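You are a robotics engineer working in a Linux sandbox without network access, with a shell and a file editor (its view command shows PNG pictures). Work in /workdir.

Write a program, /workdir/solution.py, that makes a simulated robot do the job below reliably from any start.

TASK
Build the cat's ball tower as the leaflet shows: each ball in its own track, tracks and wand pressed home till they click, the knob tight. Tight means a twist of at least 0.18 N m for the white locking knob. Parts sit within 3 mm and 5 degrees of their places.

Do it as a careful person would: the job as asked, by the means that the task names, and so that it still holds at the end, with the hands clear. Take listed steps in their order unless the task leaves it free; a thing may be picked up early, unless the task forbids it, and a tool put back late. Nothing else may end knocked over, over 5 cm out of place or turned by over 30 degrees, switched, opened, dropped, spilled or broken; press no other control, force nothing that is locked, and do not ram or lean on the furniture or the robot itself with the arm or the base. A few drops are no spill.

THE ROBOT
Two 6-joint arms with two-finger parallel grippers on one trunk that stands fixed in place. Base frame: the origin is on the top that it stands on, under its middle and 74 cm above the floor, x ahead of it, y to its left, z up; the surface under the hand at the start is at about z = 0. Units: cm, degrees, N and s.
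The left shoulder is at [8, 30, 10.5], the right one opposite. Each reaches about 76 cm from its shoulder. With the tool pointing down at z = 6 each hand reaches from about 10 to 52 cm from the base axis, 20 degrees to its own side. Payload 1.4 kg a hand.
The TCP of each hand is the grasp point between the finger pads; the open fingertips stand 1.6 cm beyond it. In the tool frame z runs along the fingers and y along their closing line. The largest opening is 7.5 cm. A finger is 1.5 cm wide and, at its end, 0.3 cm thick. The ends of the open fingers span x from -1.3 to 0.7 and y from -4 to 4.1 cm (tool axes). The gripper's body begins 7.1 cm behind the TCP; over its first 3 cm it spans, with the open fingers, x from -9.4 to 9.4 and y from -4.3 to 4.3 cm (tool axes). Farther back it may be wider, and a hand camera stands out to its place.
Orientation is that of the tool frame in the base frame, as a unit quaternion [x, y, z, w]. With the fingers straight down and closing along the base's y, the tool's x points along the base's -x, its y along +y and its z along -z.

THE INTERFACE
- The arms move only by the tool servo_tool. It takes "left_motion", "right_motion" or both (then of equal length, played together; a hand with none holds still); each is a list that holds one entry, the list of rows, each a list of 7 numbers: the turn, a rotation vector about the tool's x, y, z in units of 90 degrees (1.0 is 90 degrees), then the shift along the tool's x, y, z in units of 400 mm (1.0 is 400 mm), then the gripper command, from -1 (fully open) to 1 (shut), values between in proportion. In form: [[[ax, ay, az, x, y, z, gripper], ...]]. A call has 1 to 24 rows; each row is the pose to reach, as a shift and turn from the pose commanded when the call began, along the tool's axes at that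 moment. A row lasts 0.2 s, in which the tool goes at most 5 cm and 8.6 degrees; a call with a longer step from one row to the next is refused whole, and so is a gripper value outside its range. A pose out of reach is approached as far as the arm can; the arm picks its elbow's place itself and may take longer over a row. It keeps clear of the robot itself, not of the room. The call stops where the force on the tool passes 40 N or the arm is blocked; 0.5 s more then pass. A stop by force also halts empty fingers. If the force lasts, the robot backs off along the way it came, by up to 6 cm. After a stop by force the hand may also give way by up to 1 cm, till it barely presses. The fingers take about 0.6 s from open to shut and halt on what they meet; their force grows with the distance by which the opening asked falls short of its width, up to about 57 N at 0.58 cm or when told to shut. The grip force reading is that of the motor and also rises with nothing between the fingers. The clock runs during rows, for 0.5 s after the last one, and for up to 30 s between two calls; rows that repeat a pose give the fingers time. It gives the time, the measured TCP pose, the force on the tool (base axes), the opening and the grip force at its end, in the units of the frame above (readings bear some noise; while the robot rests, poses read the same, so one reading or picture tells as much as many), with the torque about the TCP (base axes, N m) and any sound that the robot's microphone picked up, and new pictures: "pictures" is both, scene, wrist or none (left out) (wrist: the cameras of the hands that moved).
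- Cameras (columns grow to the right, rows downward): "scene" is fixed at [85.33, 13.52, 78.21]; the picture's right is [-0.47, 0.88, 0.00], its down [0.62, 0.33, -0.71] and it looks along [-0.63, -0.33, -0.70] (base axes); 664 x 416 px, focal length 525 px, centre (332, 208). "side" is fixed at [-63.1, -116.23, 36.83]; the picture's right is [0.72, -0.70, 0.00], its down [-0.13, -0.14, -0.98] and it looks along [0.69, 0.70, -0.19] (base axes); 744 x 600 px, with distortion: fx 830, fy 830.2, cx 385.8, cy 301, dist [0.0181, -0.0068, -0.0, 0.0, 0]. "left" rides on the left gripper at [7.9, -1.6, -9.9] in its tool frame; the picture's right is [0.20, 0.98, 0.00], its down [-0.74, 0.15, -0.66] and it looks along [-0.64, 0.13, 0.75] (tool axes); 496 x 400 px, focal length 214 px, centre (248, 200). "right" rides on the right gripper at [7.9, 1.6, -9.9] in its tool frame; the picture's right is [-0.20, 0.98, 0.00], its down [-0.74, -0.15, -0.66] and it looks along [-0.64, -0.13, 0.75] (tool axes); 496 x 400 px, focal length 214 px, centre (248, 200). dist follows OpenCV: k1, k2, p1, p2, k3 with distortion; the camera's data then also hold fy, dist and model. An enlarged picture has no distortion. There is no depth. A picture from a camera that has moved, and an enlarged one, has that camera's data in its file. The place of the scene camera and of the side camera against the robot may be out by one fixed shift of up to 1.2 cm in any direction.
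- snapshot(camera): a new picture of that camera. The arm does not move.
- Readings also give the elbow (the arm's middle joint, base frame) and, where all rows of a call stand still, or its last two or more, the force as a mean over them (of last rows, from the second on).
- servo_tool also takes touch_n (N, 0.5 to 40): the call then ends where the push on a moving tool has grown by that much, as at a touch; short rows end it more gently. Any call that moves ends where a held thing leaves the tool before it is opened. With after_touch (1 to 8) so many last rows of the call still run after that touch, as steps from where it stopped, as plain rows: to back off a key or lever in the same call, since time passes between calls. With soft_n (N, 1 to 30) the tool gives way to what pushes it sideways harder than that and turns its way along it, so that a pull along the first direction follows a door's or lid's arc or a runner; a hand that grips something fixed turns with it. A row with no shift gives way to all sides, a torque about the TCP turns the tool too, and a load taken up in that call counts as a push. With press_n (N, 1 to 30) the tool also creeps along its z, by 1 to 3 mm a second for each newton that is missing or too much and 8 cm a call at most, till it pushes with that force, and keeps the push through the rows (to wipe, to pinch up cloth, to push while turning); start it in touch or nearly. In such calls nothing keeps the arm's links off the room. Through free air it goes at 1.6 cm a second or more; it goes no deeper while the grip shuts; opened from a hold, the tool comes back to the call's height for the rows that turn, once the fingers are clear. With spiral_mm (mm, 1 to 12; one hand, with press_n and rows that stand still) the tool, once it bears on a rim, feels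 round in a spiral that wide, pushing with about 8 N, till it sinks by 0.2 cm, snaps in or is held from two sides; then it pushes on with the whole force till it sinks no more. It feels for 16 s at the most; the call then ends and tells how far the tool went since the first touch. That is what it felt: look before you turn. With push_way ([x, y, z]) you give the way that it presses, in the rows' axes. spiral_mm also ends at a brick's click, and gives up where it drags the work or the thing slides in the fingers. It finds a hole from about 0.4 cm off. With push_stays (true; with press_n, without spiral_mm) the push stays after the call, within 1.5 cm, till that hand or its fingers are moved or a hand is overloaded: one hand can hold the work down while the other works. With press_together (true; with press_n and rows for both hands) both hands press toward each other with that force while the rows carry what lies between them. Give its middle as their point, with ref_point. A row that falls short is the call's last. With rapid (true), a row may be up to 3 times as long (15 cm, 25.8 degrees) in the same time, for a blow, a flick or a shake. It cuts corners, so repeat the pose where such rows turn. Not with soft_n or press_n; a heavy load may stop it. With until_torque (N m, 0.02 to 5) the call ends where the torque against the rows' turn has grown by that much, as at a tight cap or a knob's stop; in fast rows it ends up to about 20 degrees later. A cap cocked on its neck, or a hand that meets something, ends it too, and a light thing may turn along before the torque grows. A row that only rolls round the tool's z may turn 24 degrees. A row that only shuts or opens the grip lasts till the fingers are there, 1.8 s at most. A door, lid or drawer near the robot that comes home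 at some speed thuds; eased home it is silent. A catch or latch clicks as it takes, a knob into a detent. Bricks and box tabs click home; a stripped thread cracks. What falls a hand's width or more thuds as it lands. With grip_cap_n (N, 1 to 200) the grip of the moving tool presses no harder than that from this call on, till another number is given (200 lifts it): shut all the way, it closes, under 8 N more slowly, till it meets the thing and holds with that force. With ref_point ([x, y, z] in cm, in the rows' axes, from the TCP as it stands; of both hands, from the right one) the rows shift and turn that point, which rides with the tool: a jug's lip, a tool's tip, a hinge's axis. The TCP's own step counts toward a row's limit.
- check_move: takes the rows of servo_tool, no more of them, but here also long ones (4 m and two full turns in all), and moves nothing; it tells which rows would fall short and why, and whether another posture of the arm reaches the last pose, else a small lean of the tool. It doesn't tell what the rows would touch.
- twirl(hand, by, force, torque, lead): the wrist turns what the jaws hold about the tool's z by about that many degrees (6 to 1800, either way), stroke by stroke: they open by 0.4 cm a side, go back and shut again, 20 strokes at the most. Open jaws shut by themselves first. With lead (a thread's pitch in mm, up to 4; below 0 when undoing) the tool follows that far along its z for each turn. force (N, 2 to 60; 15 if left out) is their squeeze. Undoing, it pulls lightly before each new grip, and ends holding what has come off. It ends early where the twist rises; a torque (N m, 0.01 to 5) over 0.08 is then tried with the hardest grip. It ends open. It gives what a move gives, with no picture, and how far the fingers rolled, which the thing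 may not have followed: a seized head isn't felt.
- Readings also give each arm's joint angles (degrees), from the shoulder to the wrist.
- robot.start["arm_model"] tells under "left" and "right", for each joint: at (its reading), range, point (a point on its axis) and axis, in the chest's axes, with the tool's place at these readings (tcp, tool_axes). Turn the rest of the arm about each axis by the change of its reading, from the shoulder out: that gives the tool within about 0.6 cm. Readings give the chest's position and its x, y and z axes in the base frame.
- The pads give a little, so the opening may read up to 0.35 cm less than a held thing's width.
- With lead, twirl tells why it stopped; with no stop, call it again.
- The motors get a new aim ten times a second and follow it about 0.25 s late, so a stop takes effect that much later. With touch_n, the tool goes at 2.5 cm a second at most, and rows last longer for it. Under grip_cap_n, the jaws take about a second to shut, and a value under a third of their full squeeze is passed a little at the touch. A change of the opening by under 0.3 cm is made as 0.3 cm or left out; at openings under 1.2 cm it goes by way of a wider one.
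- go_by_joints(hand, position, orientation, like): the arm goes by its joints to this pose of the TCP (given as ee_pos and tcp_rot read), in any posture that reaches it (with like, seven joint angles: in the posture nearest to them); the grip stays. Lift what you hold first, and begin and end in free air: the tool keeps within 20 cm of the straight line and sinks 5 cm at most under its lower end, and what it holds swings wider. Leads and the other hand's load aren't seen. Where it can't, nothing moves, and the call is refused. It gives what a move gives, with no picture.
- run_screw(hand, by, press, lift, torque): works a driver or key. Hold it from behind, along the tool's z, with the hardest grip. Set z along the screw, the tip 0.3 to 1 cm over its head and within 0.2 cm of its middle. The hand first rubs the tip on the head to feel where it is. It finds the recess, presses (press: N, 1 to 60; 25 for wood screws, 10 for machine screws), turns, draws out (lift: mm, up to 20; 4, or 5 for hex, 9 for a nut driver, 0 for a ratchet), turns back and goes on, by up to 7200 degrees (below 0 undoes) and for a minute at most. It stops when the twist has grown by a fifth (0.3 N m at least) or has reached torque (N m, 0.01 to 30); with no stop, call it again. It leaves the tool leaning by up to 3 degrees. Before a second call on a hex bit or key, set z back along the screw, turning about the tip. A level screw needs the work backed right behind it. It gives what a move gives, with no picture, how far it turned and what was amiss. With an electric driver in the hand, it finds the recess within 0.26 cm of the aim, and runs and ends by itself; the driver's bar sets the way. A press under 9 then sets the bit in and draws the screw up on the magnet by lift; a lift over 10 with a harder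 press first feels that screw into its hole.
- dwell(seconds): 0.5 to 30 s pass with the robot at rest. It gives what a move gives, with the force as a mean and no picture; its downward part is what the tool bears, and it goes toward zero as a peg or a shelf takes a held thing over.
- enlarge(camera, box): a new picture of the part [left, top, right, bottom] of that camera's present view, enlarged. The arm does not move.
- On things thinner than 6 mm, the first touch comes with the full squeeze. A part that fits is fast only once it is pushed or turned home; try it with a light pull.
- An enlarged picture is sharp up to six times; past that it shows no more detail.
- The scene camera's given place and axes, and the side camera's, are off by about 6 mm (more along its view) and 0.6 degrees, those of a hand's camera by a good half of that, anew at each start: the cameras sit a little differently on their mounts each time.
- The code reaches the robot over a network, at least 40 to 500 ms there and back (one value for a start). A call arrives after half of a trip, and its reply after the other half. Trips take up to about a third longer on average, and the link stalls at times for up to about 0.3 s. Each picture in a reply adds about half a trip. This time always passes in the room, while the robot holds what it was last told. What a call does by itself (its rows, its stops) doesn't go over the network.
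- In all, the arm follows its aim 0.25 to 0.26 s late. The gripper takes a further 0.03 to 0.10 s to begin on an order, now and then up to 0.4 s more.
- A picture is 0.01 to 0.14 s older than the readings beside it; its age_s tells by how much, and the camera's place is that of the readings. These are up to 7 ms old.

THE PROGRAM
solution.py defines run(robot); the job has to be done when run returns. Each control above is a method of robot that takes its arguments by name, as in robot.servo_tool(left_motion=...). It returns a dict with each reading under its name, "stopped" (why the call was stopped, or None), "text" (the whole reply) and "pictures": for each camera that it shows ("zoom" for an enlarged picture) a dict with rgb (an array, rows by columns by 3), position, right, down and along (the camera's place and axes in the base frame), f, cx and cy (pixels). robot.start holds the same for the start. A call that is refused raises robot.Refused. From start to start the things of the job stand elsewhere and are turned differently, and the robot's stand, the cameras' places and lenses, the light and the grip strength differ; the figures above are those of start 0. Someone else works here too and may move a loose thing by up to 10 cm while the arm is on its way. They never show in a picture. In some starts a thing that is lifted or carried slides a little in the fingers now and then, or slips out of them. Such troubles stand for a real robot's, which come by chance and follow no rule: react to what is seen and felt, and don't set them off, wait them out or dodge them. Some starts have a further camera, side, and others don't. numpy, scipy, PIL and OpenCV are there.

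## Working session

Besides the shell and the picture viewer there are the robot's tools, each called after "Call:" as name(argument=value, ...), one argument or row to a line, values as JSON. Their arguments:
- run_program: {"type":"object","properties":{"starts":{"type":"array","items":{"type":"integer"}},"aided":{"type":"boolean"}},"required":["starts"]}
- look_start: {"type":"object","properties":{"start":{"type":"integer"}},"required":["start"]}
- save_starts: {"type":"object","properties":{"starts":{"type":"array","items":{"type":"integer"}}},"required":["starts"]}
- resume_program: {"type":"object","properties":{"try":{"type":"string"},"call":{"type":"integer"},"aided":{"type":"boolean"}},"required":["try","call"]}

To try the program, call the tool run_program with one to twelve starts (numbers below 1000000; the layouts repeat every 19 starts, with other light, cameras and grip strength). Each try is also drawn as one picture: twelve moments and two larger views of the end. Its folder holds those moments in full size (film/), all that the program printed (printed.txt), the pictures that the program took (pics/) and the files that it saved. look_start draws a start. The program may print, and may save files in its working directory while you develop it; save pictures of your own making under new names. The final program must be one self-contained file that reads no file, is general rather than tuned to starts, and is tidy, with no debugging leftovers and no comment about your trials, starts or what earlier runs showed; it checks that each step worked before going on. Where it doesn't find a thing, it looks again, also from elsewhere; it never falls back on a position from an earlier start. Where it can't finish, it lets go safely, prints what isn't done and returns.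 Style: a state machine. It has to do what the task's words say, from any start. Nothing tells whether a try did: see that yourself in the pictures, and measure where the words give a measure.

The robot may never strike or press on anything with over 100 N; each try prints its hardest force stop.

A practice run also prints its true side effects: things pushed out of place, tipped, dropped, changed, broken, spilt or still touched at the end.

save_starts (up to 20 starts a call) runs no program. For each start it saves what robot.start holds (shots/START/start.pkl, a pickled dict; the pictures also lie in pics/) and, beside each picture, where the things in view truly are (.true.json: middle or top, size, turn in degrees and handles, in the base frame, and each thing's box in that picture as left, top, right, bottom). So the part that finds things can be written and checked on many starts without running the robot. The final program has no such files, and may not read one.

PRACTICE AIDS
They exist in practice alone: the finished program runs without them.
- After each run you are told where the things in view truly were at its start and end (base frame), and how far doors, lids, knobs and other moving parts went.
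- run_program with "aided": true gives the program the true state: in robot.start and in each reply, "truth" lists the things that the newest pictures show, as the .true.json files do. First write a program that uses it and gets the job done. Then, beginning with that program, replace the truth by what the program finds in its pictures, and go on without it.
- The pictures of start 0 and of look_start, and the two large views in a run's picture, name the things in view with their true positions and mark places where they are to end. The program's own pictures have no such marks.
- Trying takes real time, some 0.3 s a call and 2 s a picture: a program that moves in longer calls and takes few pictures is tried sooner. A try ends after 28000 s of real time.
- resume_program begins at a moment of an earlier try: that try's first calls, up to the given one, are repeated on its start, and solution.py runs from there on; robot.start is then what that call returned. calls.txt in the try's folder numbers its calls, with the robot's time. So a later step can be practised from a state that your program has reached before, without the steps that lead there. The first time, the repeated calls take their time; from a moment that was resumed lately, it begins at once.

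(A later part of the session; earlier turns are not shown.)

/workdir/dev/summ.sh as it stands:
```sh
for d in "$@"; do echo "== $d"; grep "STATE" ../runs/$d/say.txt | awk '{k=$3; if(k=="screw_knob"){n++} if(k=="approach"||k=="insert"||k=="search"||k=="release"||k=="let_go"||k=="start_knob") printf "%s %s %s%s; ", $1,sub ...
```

Call:
run_program(
  starts=[30,31,32,33,34,35,36,56,38,39,41,42],
  aided=true,
)

```text
start 30: the program ran to its end; ended at 1136 s after 530 calls; force stops 0; side effects: none; picture: runs/024_start30/film.png
truly, at the start (base frame, cm): purple track foot middle [26.2, 14.2, 3.0], turned -86.0 degrees; yellow track ball middle [19.5, -14.2, 2.2], turned -92.0 degrees; pink track ball middle [19.1, -22.2, 2.2], turned -92.0 degrees; green track ball middle [19.8, -6.2, 2.2], turned -92.0 degrees; blue track cover middle [34.4, 55.4, 1.3], turned -86.0 degrees; teal track middle [22.3, 45.0, 3.2], turned -86.0 degrees; orange track middle [33.1, -9.7, 4.1], turned -92.0 degrees; white locking knob middle [28.1, -22.5, 1.7], turned -92.0 degrees; red teaser wand middle [37.6, -23.4, 5.2], turned -92.0 degrees; ball tower leaflet middle [58.3, 17.0, 13.3], turned -87.0 degrees; grey ball tray middle [28.9, -14.6, 0.9], turned -92.0 degrees; white track tray middle [27.0, 48.8, 0.6], turned -86.0 degrees; purple t-shirt middle [59.2, 63.8, 4.4], its own corners (two of the hem, then the upper outer ends) [[49.8, 63.0, 0.3], [60.2, 65.6, 0.2], [51.1, 50.9, 1.2], [52.3, 69.7, 0.1]], the middle of its top edge [70.2, 60.6, 0.5], 12% lying open; model tower middle [83.0, 33.0, 0.6], turned -172.0 degrees
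truly, at the end (base frame, cm): purple track foot middle [26.0, 13.9, 3.0], turned -87.0 degrees; yellow track ball middle [23.2, 7.8, 2.5], turned -79.0 degrees; pink track ball middle [23.7, 8.9, 7.1], turned -9.0 degrees; green track ball middle [29.1, 11.0, 11.7], turned -61.0 degrees; blue track cover middle [26.0, 14.0, 15.0], turned -169.0 degrees; teal track middle [26.0, 13.9, 7.7], turned -170.0 degrees; orange track middle [26.0, 13.9, 13.2], turned -76.0 degrees; white locking knob middle [26.0, 13.9, 17.2], turned -23.0 degrees; red teaser wand middle [26.0, 13.9, 22.0], turned -37.0 degrees; white track tray middle [27.0, 48.8, 0.6], turned -86.0 degrees; grey ball tray middle [28.9, -14.6, 0.9], turned -92.0 degrees
480 The knob is tight: it stood 0.40 N m.
530 The ball tower is built.

start 31: the program ran to its end; ended at 899 s after 516 calls; force stops 0; side effects: none; picture: runs/024_start31/film.png
truly, at the start (base frame, cm): purple track foot middle [24.0, -24.3, 3.0], turned 172.0 degrees; yellow track ball middle [18.2, -57.3, 2.2], turned -77.0 degrees; pink track ball middle [19.9, -65.1, 2.2], turned -77.0 degrees; green track ball middle [16.4, -49.5, 2.2], turned -77.0 degrees; blue track cover middle [36.6, 8.8, 1.3], turned -106.0 degrees; teal track middle [21.6, 3.3, 3.2], turned -106.0 degrees; orange track middle [30.3, -49.5, 4.1], turned -77.0 degrees; white locking knob middle [28.7, -63.2, 1.7], turned -77.0 degrees; red teaser wand middle [38.1, -61.6, 5.2], turned -77.0 degrees; ball tower leaflet middle [57.0, -22.9, 13.3], turned -89.0 degrees; purple t-shirt middle [59.2, 23.8, 4.4], its own corners (two of the hem, then the upper outer ends) [[49.8, 23.0, 0.3], [60.2, 25.6, 0.2], [51.1, 10.9,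 1.2], [52.3, 29.7, 0.1]], the middle of its top edge [70.2, 20.6, 0.5], 12% lying open; white track tray middle [27.4, 5.2, 0.6], turned -106.0 degrees; grey ball tray middle [27.4, -55.3, 0.9], turned -77.0 degrees; yellow power module middle [24.5, -30.8, -26.4], turned -90.0 degrees; mainboard middle [22.0, 23.4, -25.5], turned -90.0 degrees; black mainboard tray middle [25.0, 25.4, -27.8], turned -90.0 degrees
truly, at the end (base frame, cm): purple track foot middle [24.0, -24.5, 3.0], turned 171.0 degrees; yellow track ball middle [30.3, -22.3, 2.5], turned 9.0 degrees; pink track ball middle [29.3, -22.7, 7.1], turned 11.0 degrees; green track ball middle [28.2, -23.0, 11.7], turned 27.0 degrees; blue track cover middle [24.0, -24.5, 15.0], turned -141.0 degrees; teal track middle [24.0, -24.5, 7.7], turned -156.0 degrees; orange track middle [24.0, -24.5, 13.2], turned -18.0 degrees; white locking knob middle [24.0, -24.5, 17.2], turned 21.0 degrees; red teaser wand middle [24.0, -24.5, 22.0], turned -14.0 degrees; grey ball tray middle [27.4, -55.3, 0.9], turned -77.0 degrees
truly, parts that move: brown mailer right outer wall turns from 90 (shut) to 0 (open) degrees: -0 at the start, -0 to -0 on the way, -0 at the end
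465 The knob is tight: it stood 0.38 N m.
516 The ball tower is built.

start 32: the program ran to its end; ended at 2839 s after 1365 calls; force stops 0; side effects: none; picture: runs/024_start32/film.png
truly, at the start (base frame, cm): purple track foot middle [25.0, 15.8, 3.0], turned 147.0 degrees; yellow track ball middle [19.9, -14.4, 2.2], turned -96.0 degrees; pink track ball middle [19.1, -22.3, 2.2], turned -96.0 degrees; green track ball middle [20.7, -6.4, 2.2], turned -96.0 degrees; blue track cover middle [37.6, 49.4, 1.3], turned -98.0 degrees; teal track middle [23.6, 41.8, 3.2], turned -98.0 degrees; orange track middle [33.9, -10.7, 4.1], turned -96.0 degrees; white locking knob middle [28.1, -23.2, 1.7], turned -96.0 degrees; red teaser wand middle [37.5, -24.7, 5.2], turned -96.0 degrees; grey ball tray middle [29.4, -15.3, 0.9], turned -96.0 degrees; white track tray middle [29.0, 44.6, 0.6], turned -98.0 degrees; ball tower leaflet middle [56.4, 14.1, 13.3], turned -91.0 degrees; purple t-shirt middle [59.2, 63.8, 4.4], its own corners (two of the hem, then the upper outer ends) [[49.8, 63.0, 0.3], [60.2, 65.6, 0.2], [51.1, 50.9, 1.2], [52.3, 69.7, 0.1]], the middle of its top edge [70.2, 60.6, 0.5], 12% lying open; model tower middle [83.0, 33.0, 0.6], turned -172.0 degrees
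truly, at the end (base frame, cm): purple track foot middle [24.9, 15.7, 3.0], turned 146.0 degrees; yellow track ball middle [22.4, 9.5, 2.5], turned -77.0 degrees; pink track ball middle [29.4, 12.3, 7.1], turned -53.0 degrees; green track ball middle [28.5, 13.1, 11.7], turned -72.0 degrees; blue track cover middle [24.9, 15.7, 15.0], turned -168.0 degrees; teal track middle [24.9, 15.7, 7.7], turned -170.0 degrees; orange track middle [24.9, 15.7, 13.2], turned -78.0 degrees; white locking knob middle [24.9, 15.7, 17.2], turned -23.0 degrees; red teaser wand middle [24.9, 15.7, 22.0], turned -37.0 degrees; white track tray middle [29.0, 44.6, 0.6], turned -98.0 degrees; grey ball tray middle [29.4, -15.3, 0.9], turned -96.0 degrees
485 The knob is tight: it stood 0.35 N m.
527 insert: the foot is not where it was
573 verify: the foot is not where it was
648 approach: the wand is not where it was
710 approach: the wand is not where it was
773 approach: the wand is not where it was
837 approach: the wand is not where it was
903 approach: the wand is not where it was
967 approach: the wand is not where it was
1030 approach: the wand is not where it was
1093 approach: the wand is not where it was
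1157 approach: the wand is not where it was
1221 approach: the wand is not where it was
1285 approach: the wand is not where it was
1363 search: the wand can't be found
1363 Not done: wand

start 33: the program ran to its end; ended at 1002 s after 524 calls; force stops 0; side effects: none; picture: runs/024_start33/film.png
truly, at the start (base frame, cm): purple track foot middle [29.0, -23.5, 3.0], turned 26.0 degrees; yellow track ball middle [19.3, -53.8, 2.2], turned -86.0 degrees; pink track ball middle [19.8, -61.8, 2.2], turned -86.0 degrees; green track ball middle [18.7, -45.8, 2.2], turned -86.0 degrees; blue track cover middle [34.7, 10.8, 1.3], turned -93.0 degrees; teal track middle [21.3, 2.1, 3.2], turned -93.0 degrees; orange track middle [32.4, -47.8, 4.1], turned -86.0 degrees; white locking knob middle [28.8, -61.1, 1.7], turned -86.0 degrees; red teaser wand middle [38.3, -60.9, 5.2], turned -86.0 degrees; ball tower leaflet middle [56.1, -28.0, 13.3], turned -87.0 degrees; purple t-shirt middle [59.2, 23.8, 4.4], its own corners (two of the hem, then the upper outer ends) [[49.8, 23.0, 0.3], [60.2, 25.6, 0.2], [51.1, 10.9, 1.2], [52.3, 29.7, 0.1]], the middle of its top edge [70.2, 20.6, 0.5], 12% lying open; grey ball tray middle [28.7, -53.1, 0.9], turned -86.0 degrees; white track tray middle [26.5, 5.3, 0.6], turned -93.0 degrees; black mainboard tray middle [25.0, 25.4, -27.8], turned -90.0 degrees; beige component tray middle [25.0, -29.8, -27.6], turned -90.0 degrees; game token middle [80.0, -40.0, -0.3], turned 90.0 degrees
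truly, at the end (base frame, cm): purple track foot middle [29.0, -23.8, 3.0], turned 26.0 degrees; yellow track ball middle [35.3, -21.4, 2.5], turned -9.0 degrees; pink track ball middle [34.2, -22.0, 7.1], turned -3.0 degrees; green track ball middle [33.2, -22.8, 11.7], turned -21.0 degrees; blue track cover middle [29.1, -23.8, 15.0], turned -136.0 degrees; teal track middle [29.0, -23.8, 7.7], turned -143.0 degrees; orange track middle [29.0, -23.8, 13.2], turned -37.0 degrees; white locking knob middle [29.0, -23.8, 17.2], turned 10.0 degrees; red teaser wand middle [29.0, -23.8, 22.0], turned -27.0 degrees; grey ball tray middle [28.7, -53.1, 0.9], turned -86.0 degrees
truly, parts that move: brown mailer right front ear turns from 90 (shut) to 0 (open) degrees: -0 at the start, -0 to -0 on the way, -0 at the end
481 The knob is tight: it stood 0.38 N m.
524 The ball tower is built.

start 34: the program ran to its end; ended at 995 s after 525 calls; force stops 0; side effects: none; picture: runs/024_start34/film.png
truly, at the start (base frame, cm): purple track foot middle [28.9, 17.9, 3.0], turned 172.0 degrees; yellow track ball middle [19.5, -13.7, 2.2], turned -91.0 degrees; pink track ball middle [19.4, -21.7, 2.2], turned -91.0 degrees; green track ball middle [19.6, -5.7, 2.2], turned -91.0 degrees; blue track cover middle [36.7, 54.9, 1.3], turned -85.0 degrees; teal track middle [24.7, 44.4, 3.2], turned -85.0 degrees; orange track middle [33.1, -8.9, 4.1], turned -91.0 degrees; white locking knob middle [28.4, -21.8, 1.7], turned -91.0 degrees; red teaser wand middle [37.9, -22.5, 5.2], turned -91.0 degrees; ball tower leaflet middle [57.2, 17.1, 13.3], turned -90.0 degrees; grey ball tray middle [29.0, -13.9, 0.9], turned -91.0 degrees; white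 track tray middle [29.4, 48.3, 0.6], turned -85.0 degrees; purple t-shirt middle [59.2, 63.8, 4.4], its own corners (two of the hem, then the upper outer ends) [[49.8, 63.0, 0.3], [60.2, 65.6, 0.2], [51.1, 50.9, 1.2], [52.3, 69.7, 0.1]], the middle of its top edge [70.2, 60.6, 0.5], 12% lying open; model tower middle [83.0, 33.0, 0.6], turned -172.0 degrees
truly, at the end (base frame, cm): purple track foot middle [28.9, 17.6, 3.0], turned 171.0 degrees; yellow track ball middle [35.0, 14.5, 2.5], turned -44.0 degrees; pink track ball middle [34.2, 15.7, 7.1], turned -61.0 degrees; green track ball middle [32.9, 15.8, 11.7], turned -62.0 degrees; blue track cover middle [28.8, 17.6, 15.0], turned -151.0 degrees; teal track middle [28.9, 17.6, 7.7], turned -148.0 degrees; orange track middle [28.9, 17.6, 13.2], turned -63.0 degrees; white locking knob middle [28.9, 17.6, 17.2], turned -9.0 degrees; red teaser wand middle [28.9, 17.6, 22.0], turned -60.0 degrees; white track tray middle [29.4, 48.3, 0.6], turned -85.0 degrees
479 The knob is tight: it stood 0.33 N m.
525 The ball tower is built.

start 35: the program ran to its end; ended at 918 s after 521 calls; force stops 0; side effects: none; picture: runs/024_start35/film.png
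truly, at the start (base frame, cm): purple track foot middle [24.1, -21.9, 3.0], turned 10.0 degrees; yellow track ball middle [18.3, -53.2, 2.2], turned -100.0 degrees; pink track ball middle [16.9, -61.1, 2.2], turned -100.0 degrees; green track ball middle [19.7, -45.3, 2.2], turned -100.0 degrees; blue track cover middle [36.3, 13.2, 1.3], turned -102.0 degrees; teal track middle [21.9, 6.5, 3.2], turned -102.0 degrees; orange track middle [32.5, -50.6, 4.1], turned -100.0 degrees; white locking knob middle [25.8, -62.6, 1.7], turned -100.0 degrees; red teaser wand middle [35.1, -64.7, 5.2], turned -100.0 degrees; ball tower leaflet middle [57.3, -26.2, 13.3], turned -92.0 degrees; purple t-shirt middle [59.2, 23.8, 4.4], its own corners (two of the hem, then the upper outer ends) [[49.8, 23.0, 0.3], [60.2, 25.6, 0.2], [51.1, 10.9, 1.2], [52.3, 29.7, 0.1]], the middle of its top edge [70.2, 20.6, 0.5], 12% lying open; white track tray middle [27.5, 8.9, 0.6], turned -102.0 degrees; grey ball tray middle [27.7, -54.8, 0.9], turned -100.0 degrees; game token middle [80.0, -40.0, -0.3], turned 90.0 degrees; game token middle [80.0, -40.0, -0.8], turned 60.0 degrees; game token middle [80.0, -40.0, -1.2], turned 30.0 degrees
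truly, at the end (base frame, cm): purple track foot middle [24.2, -22.3, 3.0], turned 9.0 degrees; yellow track ball middle [30.3, -19.5, 2.5], turned -11.0 degrees; pink track ball middle [29.4, -20.4, 7.1], turned -3.0 degrees; green track ball middle [28.4, -21.3, 11.7], turned -11.0 degrees; blue track cover middle [24.2, -22.3, 15.0], turned -134.0 degrees; teal track middle [24.2, -22.3, 7.7], turned -145.0 degrees; orange track middle [24.2, -22.3, 13.2], turned -36.0 degrees; white locking knob middle [24.2, -22.3, 17.2], turned 18.0 degrees; red teaser wand middle [24.2, -22.3, 22.0], turned -25.0 degrees; grey ball tray middle [27.7, -54.8, 0.9], turned -100.0 degrees
473 The knob is tight: it stood 0.38 N m.
521 The ball tower is built.

start 36: the program ran to its end; ended at 887 s after 511 calls; force stops 0; side effects: none; picture: runs/024_start36/film.png
truly, at the start (base frame, cm): purple track foot middle [29.2, -28.4, 3.0], turned -15.0 degrees; yellow track ball middle [21.5, -56.2, 2.2], turned -88.0 degrees; pink track ball middle [21.8, -64.2, 2.2], turned -88.0 degrees; green track ball middle [21.3, -48.2, 2.2], turned -88.0 degrees; blue track cover middle [35.8, 10.6, 1.3], turned -104.0 degrees; teal track middle [21.0, 4.6, 3.2], turned -104.0 degrees; orange track middle [34.9, -50.8, 4.1], turned -88.0 degrees; white locking knob middle [30.8, -63.9, 1.7], turned -88.0 degrees; red teaser wand middle [40.3, -64.2, 5.2], turned -88.0 degrees; ball tower leaflet middle [57.1, -25.7, 13.3], turned -90.0 degrees; purple t-shirt middle [59.2, 23.8, 4.4], its own corners (two of the hem, then the upper outer ends) [[49.8, 23.0, 0.3], [60.2, 25.6, 0.2], [51.1, 10.9, 1.2], [52.3, 29.7, 0.1]], the middle of its top edge [70.2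, 20.6, 0.5], 12% lying open; white track tray middle [26.7, 6.7, 0.6], turned -104.0 degrees; grey ball tray middle [31.0, -55.9, 0.9], turned -88.0 degrees; game token middle [80.0, -40.0, -0.3], turned 90.0 degrees; game token middle [80.0, -40.0, -0.8], turned 60.0 degrees; game token middle [80.0, -40.0, -1.2], turned 30.0 degrees
truly, at the end (base frame, cm): purple track foot middle [29.2, -28.7, 3.0], turned -15.0 degrees; yellow track ball middle [35.8, -27.5, 2.5], turned -20.0 degrees; pink track ball middle [34.7, -27.2, 7.1], turned -17.0 degrees; green track ball middle [33.6, -28.6, 11.7], turned -21.0 degrees; blue track cover middle [29.2, -28.7, 15.0], turned -153.0 degrees; teal track middle [29.2, -28.7, 7.7], turned -170.0 degrees; orange track middle [29.2, -28.7, 13.2], turned -47.0 degrees; white locking knob middle [29.2, -28.7, 17.2], turned 14.0 degrees; red teaser wand middle [29.2, -28.7, 22.0], turned -39.0 degrees; grey ball tray middle [31.0, -55.9, 0.9], turned -88.0 degrees
460 The knob is tight: it stood 0.36 N m.
511 The ball tower is built.

start 56: the program ran to its end; ended at 946 s after 538 calls; force stops 0; side effects: none; picture: runs/024_start56/film.png
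truly, at the start (base frame, cm): purple track foot middle [29.8, -23.1, 3.0], turned 140.0 degrees; yellow track ball middle [19.9, -51.5, 2.2], turned -101.0 degrees; pink track ball middle [18.4, -59.4, 2.2], turned -101.0 degrees; green track ball middle [21.5, -43.7, 2.2], turned -101.0 degrees; blue track cover middle [35.5, 10.8, 1.3], turned -101.0 degrees; teal track middle [21.1, 3.9, 3.2], turned -101.0 degrees; orange track middle [34.1, -49.2, 4.1], turned -101.0 degrees; white locking knob middle [27.2, -61.1, 1.7], turned -101.0 degrees; red teaser wand middle [36.4, -63.5, 5.2], turned -101.0 degrees; purple t-shirt middle [59.2, 23.8, 4.4], its own corners (two of the hem, then the upper outer ends) [[49.8, 23.0, 0.3], [60.2, 25.6, 0.2], [51.1, 10.9, 1.2], [52.3, 29.7, 0.1]], the middle of its top edge [70.2, 20.6, 0.5], 12% lying open; grey ball tray middle [29.2, -53.4, 0.9], turned -101.0 degrees; white track tray middle [26.7, 6.4, 0.6], turned -101.0 degrees
truly, at the end (base frame, cm): purple track foot middle [29.8, -23.4, 3.0], turned 138.0 degrees; yellow track ball middle [36.2, -21.5, 2.5], turned -29.0 degrees; pink track ball middle [35.1, -22.1, 7.1], turned -18.0 degrees; green track ball middle [34.1, -22.7, 11.7], turned -40.0 degrees; blue track cover middle [29.8, -23.4, 15.0], turned -142.0 degrees; teal track middle [29.8, -23.4, 7.7], turned -152.0 degrees; orange track middle [29.8, -23.4, 13.2], turned -48.0 degrees; white locking knob middle [29.8, -23.4, 17.2], turned -7.0 degrees; red teaser wand middle [29.8, -23.4, 22.0], turned -37.0 degrees; grey ball tray middle [29.2, -53.4, 0.9], turned -101.0 degrees
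483 The knob is tight: it stood 0.35 N m.
538 The ball tower is built.

start 38: the program ran to its end; ended at 875 s after 506 calls; force stops 0; side effects: none; picture: runs/024_start38/film.png
truly, at the start (base frame, cm): purple track foot middle [24.6, -23.1, 3.0], turned -157.0 degrees; yellow track ball middle [17.0, -51.0, 2.2], turned -90.0 degrees; pink track ball middle [17.0, -59.0, 2.2], turned -90.0 degrees; green track ball middle [17.0, -43.0, 2.2], turned -90.0 degrees; blue track cover middle [32.3, 11.0, 1.3], turned -104.0 degrees; teal track middle [17.6, 4.8, 3.2], turned -104.0 degrees; orange track middle [30.5, -46.0, 4.1], turned -90.0 degrees; white locking knob middle [26.0, -59.0, 1.7], turned -90.0 degrees; red teaser wand middle [35.5, -59.5, 5.2], turned -90.0 degrees; purple t-shirt middle [54.2, 28.8, 4.4], its own corners (two of the hem, then the upper outer ends) [[44.8, 28.0, 0.3], [55.2, 30.6, 0.2], [46.1, 15.9, 1.2], [47.3, 34.7, 0.1]], the middle of its top edge [65.2, 25.6, 0.5], 12% lying open; grey ball tray middle [26.5, -51.0, 0.9], turned -90.0 degrees; white track tray middle [23.3, 7.0, 0.6], turned -104.0 degrees
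truly, at the end (base frame, cm): purple track foot middle [24.5, -23.6, 3.0], turned -156.0 degrees; yellow track ball middle [30.6, -20.6, 2.5], turned -1.0 degrees; pink track ball middle [29.2, -20.5, 7.1], turned 0.0 degrees; green track ball middle [28.4, -21.3, 11.7], turned 20.0 degrees; blue track cover middle [24.5, -23.6, 15.0], turned -136.0 degrees; teal track middle [24.5, -23.6, 7.7], turned -156.0 degrees; orange track middle [24.5, -23.6, 13.2], turned -32.0 degrees; white locking knob middle [24.5, -23.6, 17.2], turned 27.0 degrees; red teaser wand middle [24.5, -23.6, 22.0], turned -23.0 degrees; grey ball tray middle [26.5, -51.0, 0.9], turned -90.0 degrees
461 The knob is tight: it stood 0.34 N m.
506 The ball tower is built.

start 39: the program ran to its end; ended at 976 s after 567 calls; force stops 0; side effects: none; picture: runs/024_start39/film.png
truly, at the start (base frame, cm): purple track foot middle [24.8, 13.3, 3.0], turned -28.0 degrees; yellow track ball middle [17.8, -15.7, 2.2], turned -88.0 degrees; pink track ball middle [18.0, -23.7, 2.2], turned -88.0 degrees; green track ball middle [17.5, -7.7, 2.2], turned -88.0 degrees; blue track cover middle [34.9, 55.2, 1.3], turned -79.0 degrees; teal track middle [24.1, 43.5, 3.2], turned -79.0 degrees; orange track middle [31.1, -10.3, 4.1], turned -88.0 degrees; white locking knob middle [27.0, -23.4, 1.7], turned -88.0 degrees; red teaser wand middle [36.5, -23.6, 5.2], turned -88.0 degrees; grey ball tray middle [27.3, -15.4, 0.9], turned -88.0 degrees; ball tower leaflet middle [57.8, 15.5, 13.3], turned -89.0 degrees; white track tray middle [28.3, 47.9, 0.6], turned -79.0 degrees; purple t-shirt middle [59.2, 63.8, 4.4], its own corners (two of the hem, then the upper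 outer ends) [[49.8, 63.0, 0.3], [60.2, 65.6, 0.2], [51.1, 50.9, 1.2], [52.3, 69.7, 0.1]], the middle of its top edge [70.2, 60.6, 0.5], 12% lying open; model tower middle [83.0, 33.0, 0.6], turned -172.0 degrees
truly, at the end (base frame, cm): purple track foot middle [21.9, 18.4, 3.0], turned -28.0 degrees; yellow track ball middle [26.7, 13.5, 2.5], turned -57.0 degrees; pink track ball middle [20.3, 13.1, 7.1], turned -38.0 degrees; green track ball middle [25.2, 15.6, 11.7], turned -57.0 degrees; blue track cover middle [21.9, 18.4, 15.0], turned -153.0 degrees; teal track middle [21.9, 18.4, 7.7], turned -156.0 degrees; orange track middle [21.9, 18.4, 13.2], turned -65.0 degrees; white locking knob middle [21.9, 18.4, 17.2], turned -18.0 degrees; red teaser wand middle [21.9, 18.4, 22.0], turned -27.0 degrees; white track tray middle [28.3, 47.9, 0.6], turned -79.0 degrees; grey ball tray middle [27.3, -15.4, 0.9], turned -88.0 degrees
137 carry_over: the foot is not where it was
512 The knob is tight: it stood 0.34 N m.
567 The ball tower is built.

start 41: the program ran to its end; ended at 919 s after 508 calls; force stops 0; side effects: none; picture: runs/024_start41/film.png
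truly, at the start (base frame, cm): purple track foot middle [23.7, -21.9, 3.0], turned -168.0 degrees; yellow track ball middle [18.4, -56.7, 2.2], turned -73.0 degrees; pink track ball middle [20.7, -64.4, 2.2], turned -73.0 degrees; green track ball middle [16.1, -49.1, 2.2], turned -73.0 degrees; blue track cover middle [37.1, 14.4, 1.3], turned -90.0 degrees; teal track middle [24.2, 5.0, 3.2], turned -90.0 degrees; orange track middle [29.9, -48.1, 4.1], turned -73.0 degrees; white locking knob middle [29.4, -61.8, 1.7], turned -73.0 degrees; red teaser wand middle [38.6, -59.6, 5.2], turned -73.0 degrees; ball tower leaflet middle [57.5, -25.3, 13.3], turned -90.0 degrees; purple t-shirt middle [59.2, 23.8, 4.4], its own corners (two of the hem, then the upper outer ends) [[49.8, 23.0, 0.3], [60.2, 25.6, 0.2], [51.1, 10.9, 1.2], [52.3, 29.7, 0.1]], the middle of its top edge [70.2, 20.6, 0.5], 12% lying open; white track tray middle [29.2, 8.4, 0.6], turned -90.0 degrees; grey ball tray middle [27.5, -54.0, 0.9], turned -73.0 degrees
truly, at the end (base frame, cm): purple track foot middle [23.8, -22.0, 3.0], turned -168.0 degrees; yellow track ball middle [30.1, -19.3, 2.5], turned 14.0 degrees; pink track ball middle [29.0, -19.8, 7.1], turned 14.0 degrees; green track ball middle [27.9, -20.3, 11.7], turned 2.0 degrees; blue track cover middle [23.8, -22.0, 15.0], turned -122.0 degrees; teal track middle [23.8, -22.0, 7.7], turned -128.0 degrees; orange track middle [23.8, -22.0, 13.2], turned -13.0 degrees; white locking knob middle [23.8, -22.0, 17.2], turned 26.0 degrees; red teaser wand middle [23.8, -22.0, 22.0], turned -8.0 degrees; grey ball tray middle [27.5, -54.0, 0.9], turned -73.0 degrees
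459 The knob is tight: it stood 0.38 N m.
508 The ball tower is built.

start 42: the program ran to its end; ended at 907 s after 526 calls; force stops 0; side effects: none; picture: runs/024_start42/film.png
truly, at the start (base frame, cm): purple track foot middle [30.5, -5.6, 3.0], turned 89.0 degrees; yellow track ball middle [20.0, -32.7, 2.2], turned -97.0 degrees; pink track ball middle [19.0, -40.6, 2.2], turned -97.0 degrees; green track ball middle [20.9, -24.7, 2.2], turned -97.0 degrees; blue track cover middle [38.4, 29.4, 1.3], turned -94.0 degrees; teal track middle [24.9, 20.9, 3.2], turned -94.0 degrees; orange track middle [33.9, -29.2, 4.1], turned -97.0 degrees; white locking knob middle [28.0, -41.6, 1.7], turned -97.0 degrees; red teaser wand middle [37.4, -43.2, 5.2], turned -97.0 degrees; white track tray middle [30.1, 24.0, 0.6], turned -94.0 degrees; grey ball tray middle [29.4, -33.7, 0.9], turned -97.0 degrees; purple t-shirt middle [59.2, 43.8, 4.4], its own corners (two of the hem, then the upper outer ends) [[49.8, 43.0, 0.3], [60.2, 45.6, 0.2], [51.1, 30.9, 1.2], [52.3, 49.7, 0.1]], the middle of its top edge [70.2, 40.6, 0.5], 12% lying open; teal lever tray middle [55.0, 45.4, -13.9], turned -90.0 degrees; ball tower leaflet middle [57.6, -6.3, 13.3], turned -90.0 degrees
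truly, at the end (base frame, cm): purple track foot middle [30.7, -5.7, 3.0], turned 89.0 degrees; yellow track ball middle [25.9, -10.5, 2.5], turned 12.0 degrees; pink track ball middle [26.9, -9.8, 7.1], turned 17.0 degrees; green track ball middle [28.5, -2.0, 11.7], turned -82.0 degrees; blue track cover middle [30.6, -5.6, 15.0], turned -151.0 degrees; teal track middle [30.7, -5.7, 7.7], turned -121.0 degrees; orange track middle [30.7, -5.7, 13.2], turned -52.0 degrees; white locking knob middle [30.7, -5.7, 17.2], turned 7.0 degrees; red teaser wand middle [30.7, -5.7, 22.0], turned -27.0 degrees; grey ball tray middle [29.4, -33.7, 0.9], turned -97.0 degrees; white track tray middle [30.1, 24.0, 0.6], turned -94.0 degrees
478 The knob is tight: it stood 0.34 N m.
526 The ball tower is built.
```

```bash
cd /workdir/dev; sh summ.sh $(ls ../runs | grep ^024_) | cut -c1-520
```

```text
== 024_start30
22 sear Non; 25 appr yel r0/0; 46 rele yel; 52 appr tea l0/0; 69 inse tea; 80 rele tea; 85 appr pin r4/-50; 107 rele pin; 112 appr ora l14/0; 133 inse ora; 145 rele ora; 148 appr gre l0/0; 172 rele gre; 175 appr cov l12/0; 195 inse cov; 209 rele cov; 212 appr kno l30/0; 243 inse kno; 246 star kno; 480 rele kno; 486 appr wan r40/0; 510 inse wan; 524 rele wan; strokes 13
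== 024_start31
22 sear Non; 26 appr yel r0/0; 46 rele yel; 49 appr tea r0/0; 69 inse tea; 82 rele tea; 85 appr pin r0/0; 111 rele pin; 114 appr ora r0/0; 129 inse ora; 142 rele ora; 145 appr gre r0/0; 166 rele gre; 169 appr cov r16/0; 193 inse cov; 198 rele cov; 201 appr kno r14/0; 225 inse kno; 228 star kno; 465 rele kno; 469 appr wan r42/0; 498 inse wan; 511 rele wan; strokes 14
== 024_start32
22 sear Non; 25 appr yel r0/0; 44 rele yel; 50 appr tea l0/0; 71 inse tea; 86 rele tea; 89 appr pin l26/0; 112 rele pin; 115 appr ora l20/0; 136 inse ora; 148 rele ora; 151 appr gre l0/0; 172 rele gre; 175 appr cov l14/0; 196 inse cov; 201 rele cov; 204 appr kno l34/0; 232 inse kno; 235 star kno; 485 rele kno; 491 appr wan r42/0; 512 inse wan; 527 sear wan; 547 inse wan; 570 rele wan; 573 sear wan; 644 appr wan r44/0; 648 sear wan; 706 appr wan r44/0; 710 sear wan; 769 appr wan r44/0; 773 sear wan; 833 appr wan r44
== 024_start33
22 sear Non; 25 appr yel r0/0; 48 rele yel; 51 appr tea r0/0; 76 inse tea; 89 rele tea; 92 appr pin r0/0; 113 rele pin; 116 appr ora r0/0; 132 inse ora; 144 rele ora; 147 appr gre r2/0; 168 rele gre; 171 appr cov r14/0; 191 inse cov; 207 rele cov; 210 appr kno r14/0; 237 inse kno; 240 star kno; 481 rele kno; 485 appr wan r36/0; 504 inse wan; 519 rele wan; strokes 14
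== 024_start34
22 sear Non; 26 appr yel l6/0; 48 rele yel; 52 appr tea l0/0; 72 inse tea; 93 rele tea; 96 appr pin l24/0; 119 rele pin; 122 appr ora l12/0; 140 inse ora; 152 rele ora; 155 appr gre l2/0; 178 rele gre; 181 appr cov l14/0; 203 inse cov; 208 rele cov; 211 appr kno l28/0; 238 inse kno; 241 star kno; 479 rele kno; 483 appr wan l42/0; 505 inse wan; 520 rele wan; strokes 14
== 024_start35
22 sear Non; 36 appr yel r0/0; 55 rele yel; 58 appr tea r0/0; 78 inse tea; 91 rele tea; 94 appr pin r0/0; 114 rele pin; 117 appr ora r0/0; 136 inse ora; 149 rele ora; 152 appr gre r0/0; 171 rele gre; 174 appr cov r22/0; 199 inse cov; 204 rele cov; 207 appr kno r14/0; 231 inse kno; 234 star kno; 473 rele kno; 477 appr wan r42/0; 503 inse wan; 516 rele wan; strokes 14
== 024_start36
22 sear Non; 25 appr yel r0/0; 46 rele yel; 49 appr tea r0/0; 69 inse tea; 82 rele tea; 85 appr pin r0/0; 107 rele pin; 110 appr ora r0/0; 127 inse ora; 140 rele ora; 143 appr gre r0/0; 161 rele gre; 164 appr cov r18/0; 190 inse cov; 195 rele cov; 198 appr kno r20/0; 228 inse kno; 231 star kno; 460 rele kno; 464 appr wan r38/0; 485 inse wan; 507 rele wan; strokes 13
== 024_start38
23 sear Non; 26 appr yel r0/0; 45 rele yel; 48 appr tea r0/0; 67 inse tea; 80 rele tea; 83 appr pin r0/0; 103 rele pin; 106 appr ora r0/0; 126 inse ora; 139 rele ora; 142 appr gre r0/-25; 161 rele gre; 164 appr cov r14/0; 186 inse cov; 191 rele cov; 194 appr kno r14/0; 217 inse kno; 220 star kno; 461 rele kno; 465 appr wan r42/0; 487 inse wan; 501 rele wan; strokes 14
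== 024_start39
22 sear Non; 26 appr yel l10/0; 52 rele yel; 55 appr tea l0/0; 77 inse tea; 89 rele tea; 94 appr pin r4/-50; 115 rele pin; 120 appr ora l12/0; 137 sear ora; 155 inse ora; 167 rele ora; 170 appr gre l0/0; 192 rele gre; 195 appr cov l18/0; 217 inse cov; 222 rele cov; 225 appr kno l30/0; 260 inse kno; 269 star kno; 512 rele kno; 518 appr wan r46/0; 542 inse wan; 561 rele wan; strokes 14
== 024_start41
22 sear Non; 25 appr yel r0/0; 44 rele yel; 47 appr tea r0/0; 63 inse tea; 76 rele tea; 79 appr pin r0/0; 99 rele pin; 102 appr ora r2/0; 121 inse ora; 134 rele ora; 137 appr gre r0/0; 154 rele gre; 157 appr cov r24/0; 182 inse cov; 187 rele cov; 190 appr kno r16/0; 212 inse kno; 215 star kno; 459 rele kno; 463 appr wan r44/0; 484 inse wan; 503 rele wan; strokes 15
== 024_start42
23 sear Non; 26 appr yel r0/-50; 46 rele yel; 51 appr tea l4/0; 79 inse tea; 90 rele tea; 95 appr pin r0/-25; 113 rele pin; 116 appr ora r4/0; 133 inse ora; 146 rele ora; 151 appr gre l30/0; 178 rele gre; 181 appr cov l20/0; 201 inse cov; 206 rele cov; 211 appr kno r14/0; 232 inse kno; 235 star kno; 478 rele kno; 482 appr wan r30/0; 502 inse wan; 521 rele wan; strokes 14
== 024_start56
23 sear Non; 31 appr yel r0/0; 51 rele yel; 54 appr tea r0/0; 75 inse tea; 96 rele tea; 99 appr pin r0/0; 122 rele pin; 125 appr ora r0/0; 143 inse ora; 155 rele ora; 158 appr gre r0/0; 179 rele gre; 182 appr cov r16/0; 207 inse cov; 212 rele cov; 215 appr kno r12/0; 238 inse kno; 241 star kno; 483 rele kno; 487 appr wan r34/0; 514 inse wan; 533 rele wan; strokes 14
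```

```bash
cd /workdir/dev; ls; wc -l p1_base.py p3_vision.py p4_arm.py p5_job.py; cat mk.sh
```

```text
an1.py
ba0.py
ba1.py
ba2.py
bands.py
cal.py
cs.py
e1.py
e2.py
e3.py
feas.py
feas2.py
fing.py
fing2.py
fit0.py
fr.py
geo.py
kf.py
lag.py
lib0.py
mk.sh
mounts.pkl
old
p1_base.py
p2_arm.py
p3_vision.py
p4_arm.py
p5_job.py
pk.py
q.py
refit.py
reg.py
shf.py
showlog.py
stiff.py
summ.sh
t1.py
t2.py
t3.py
t4.py
util.py
views.pkl
views2.pkl
vis.py
wz.py
x.py
x1.py
x2.py
x3.py
x4.py
x5.py
x6.py
x7.py
xcommon.py
xdebug.py
xlog.py
  158 p1_base.py
  394 p3_vision.py
  229 p4_arm.py
  628 p5_job.py
 1409 total
cd /workdir/dev; cat p1_base.py p3_vision.py p4_arm.py p5_job.py xlog.py xdebug.py > ../solution.py
if [ -n "$2" ]; then python -c "
import pickle,base64
print('RESUME=',base64.b64encode(pickle.load(open('../runs/$2/check.pkl','rb'))[$3]));print('RESUME_N=$3')" >> ../solution.py; else echo "RESUME=None" >> ../solution.py; fi
cat $1 >> ../solution.py; python -m py_compile ../solution.py
```

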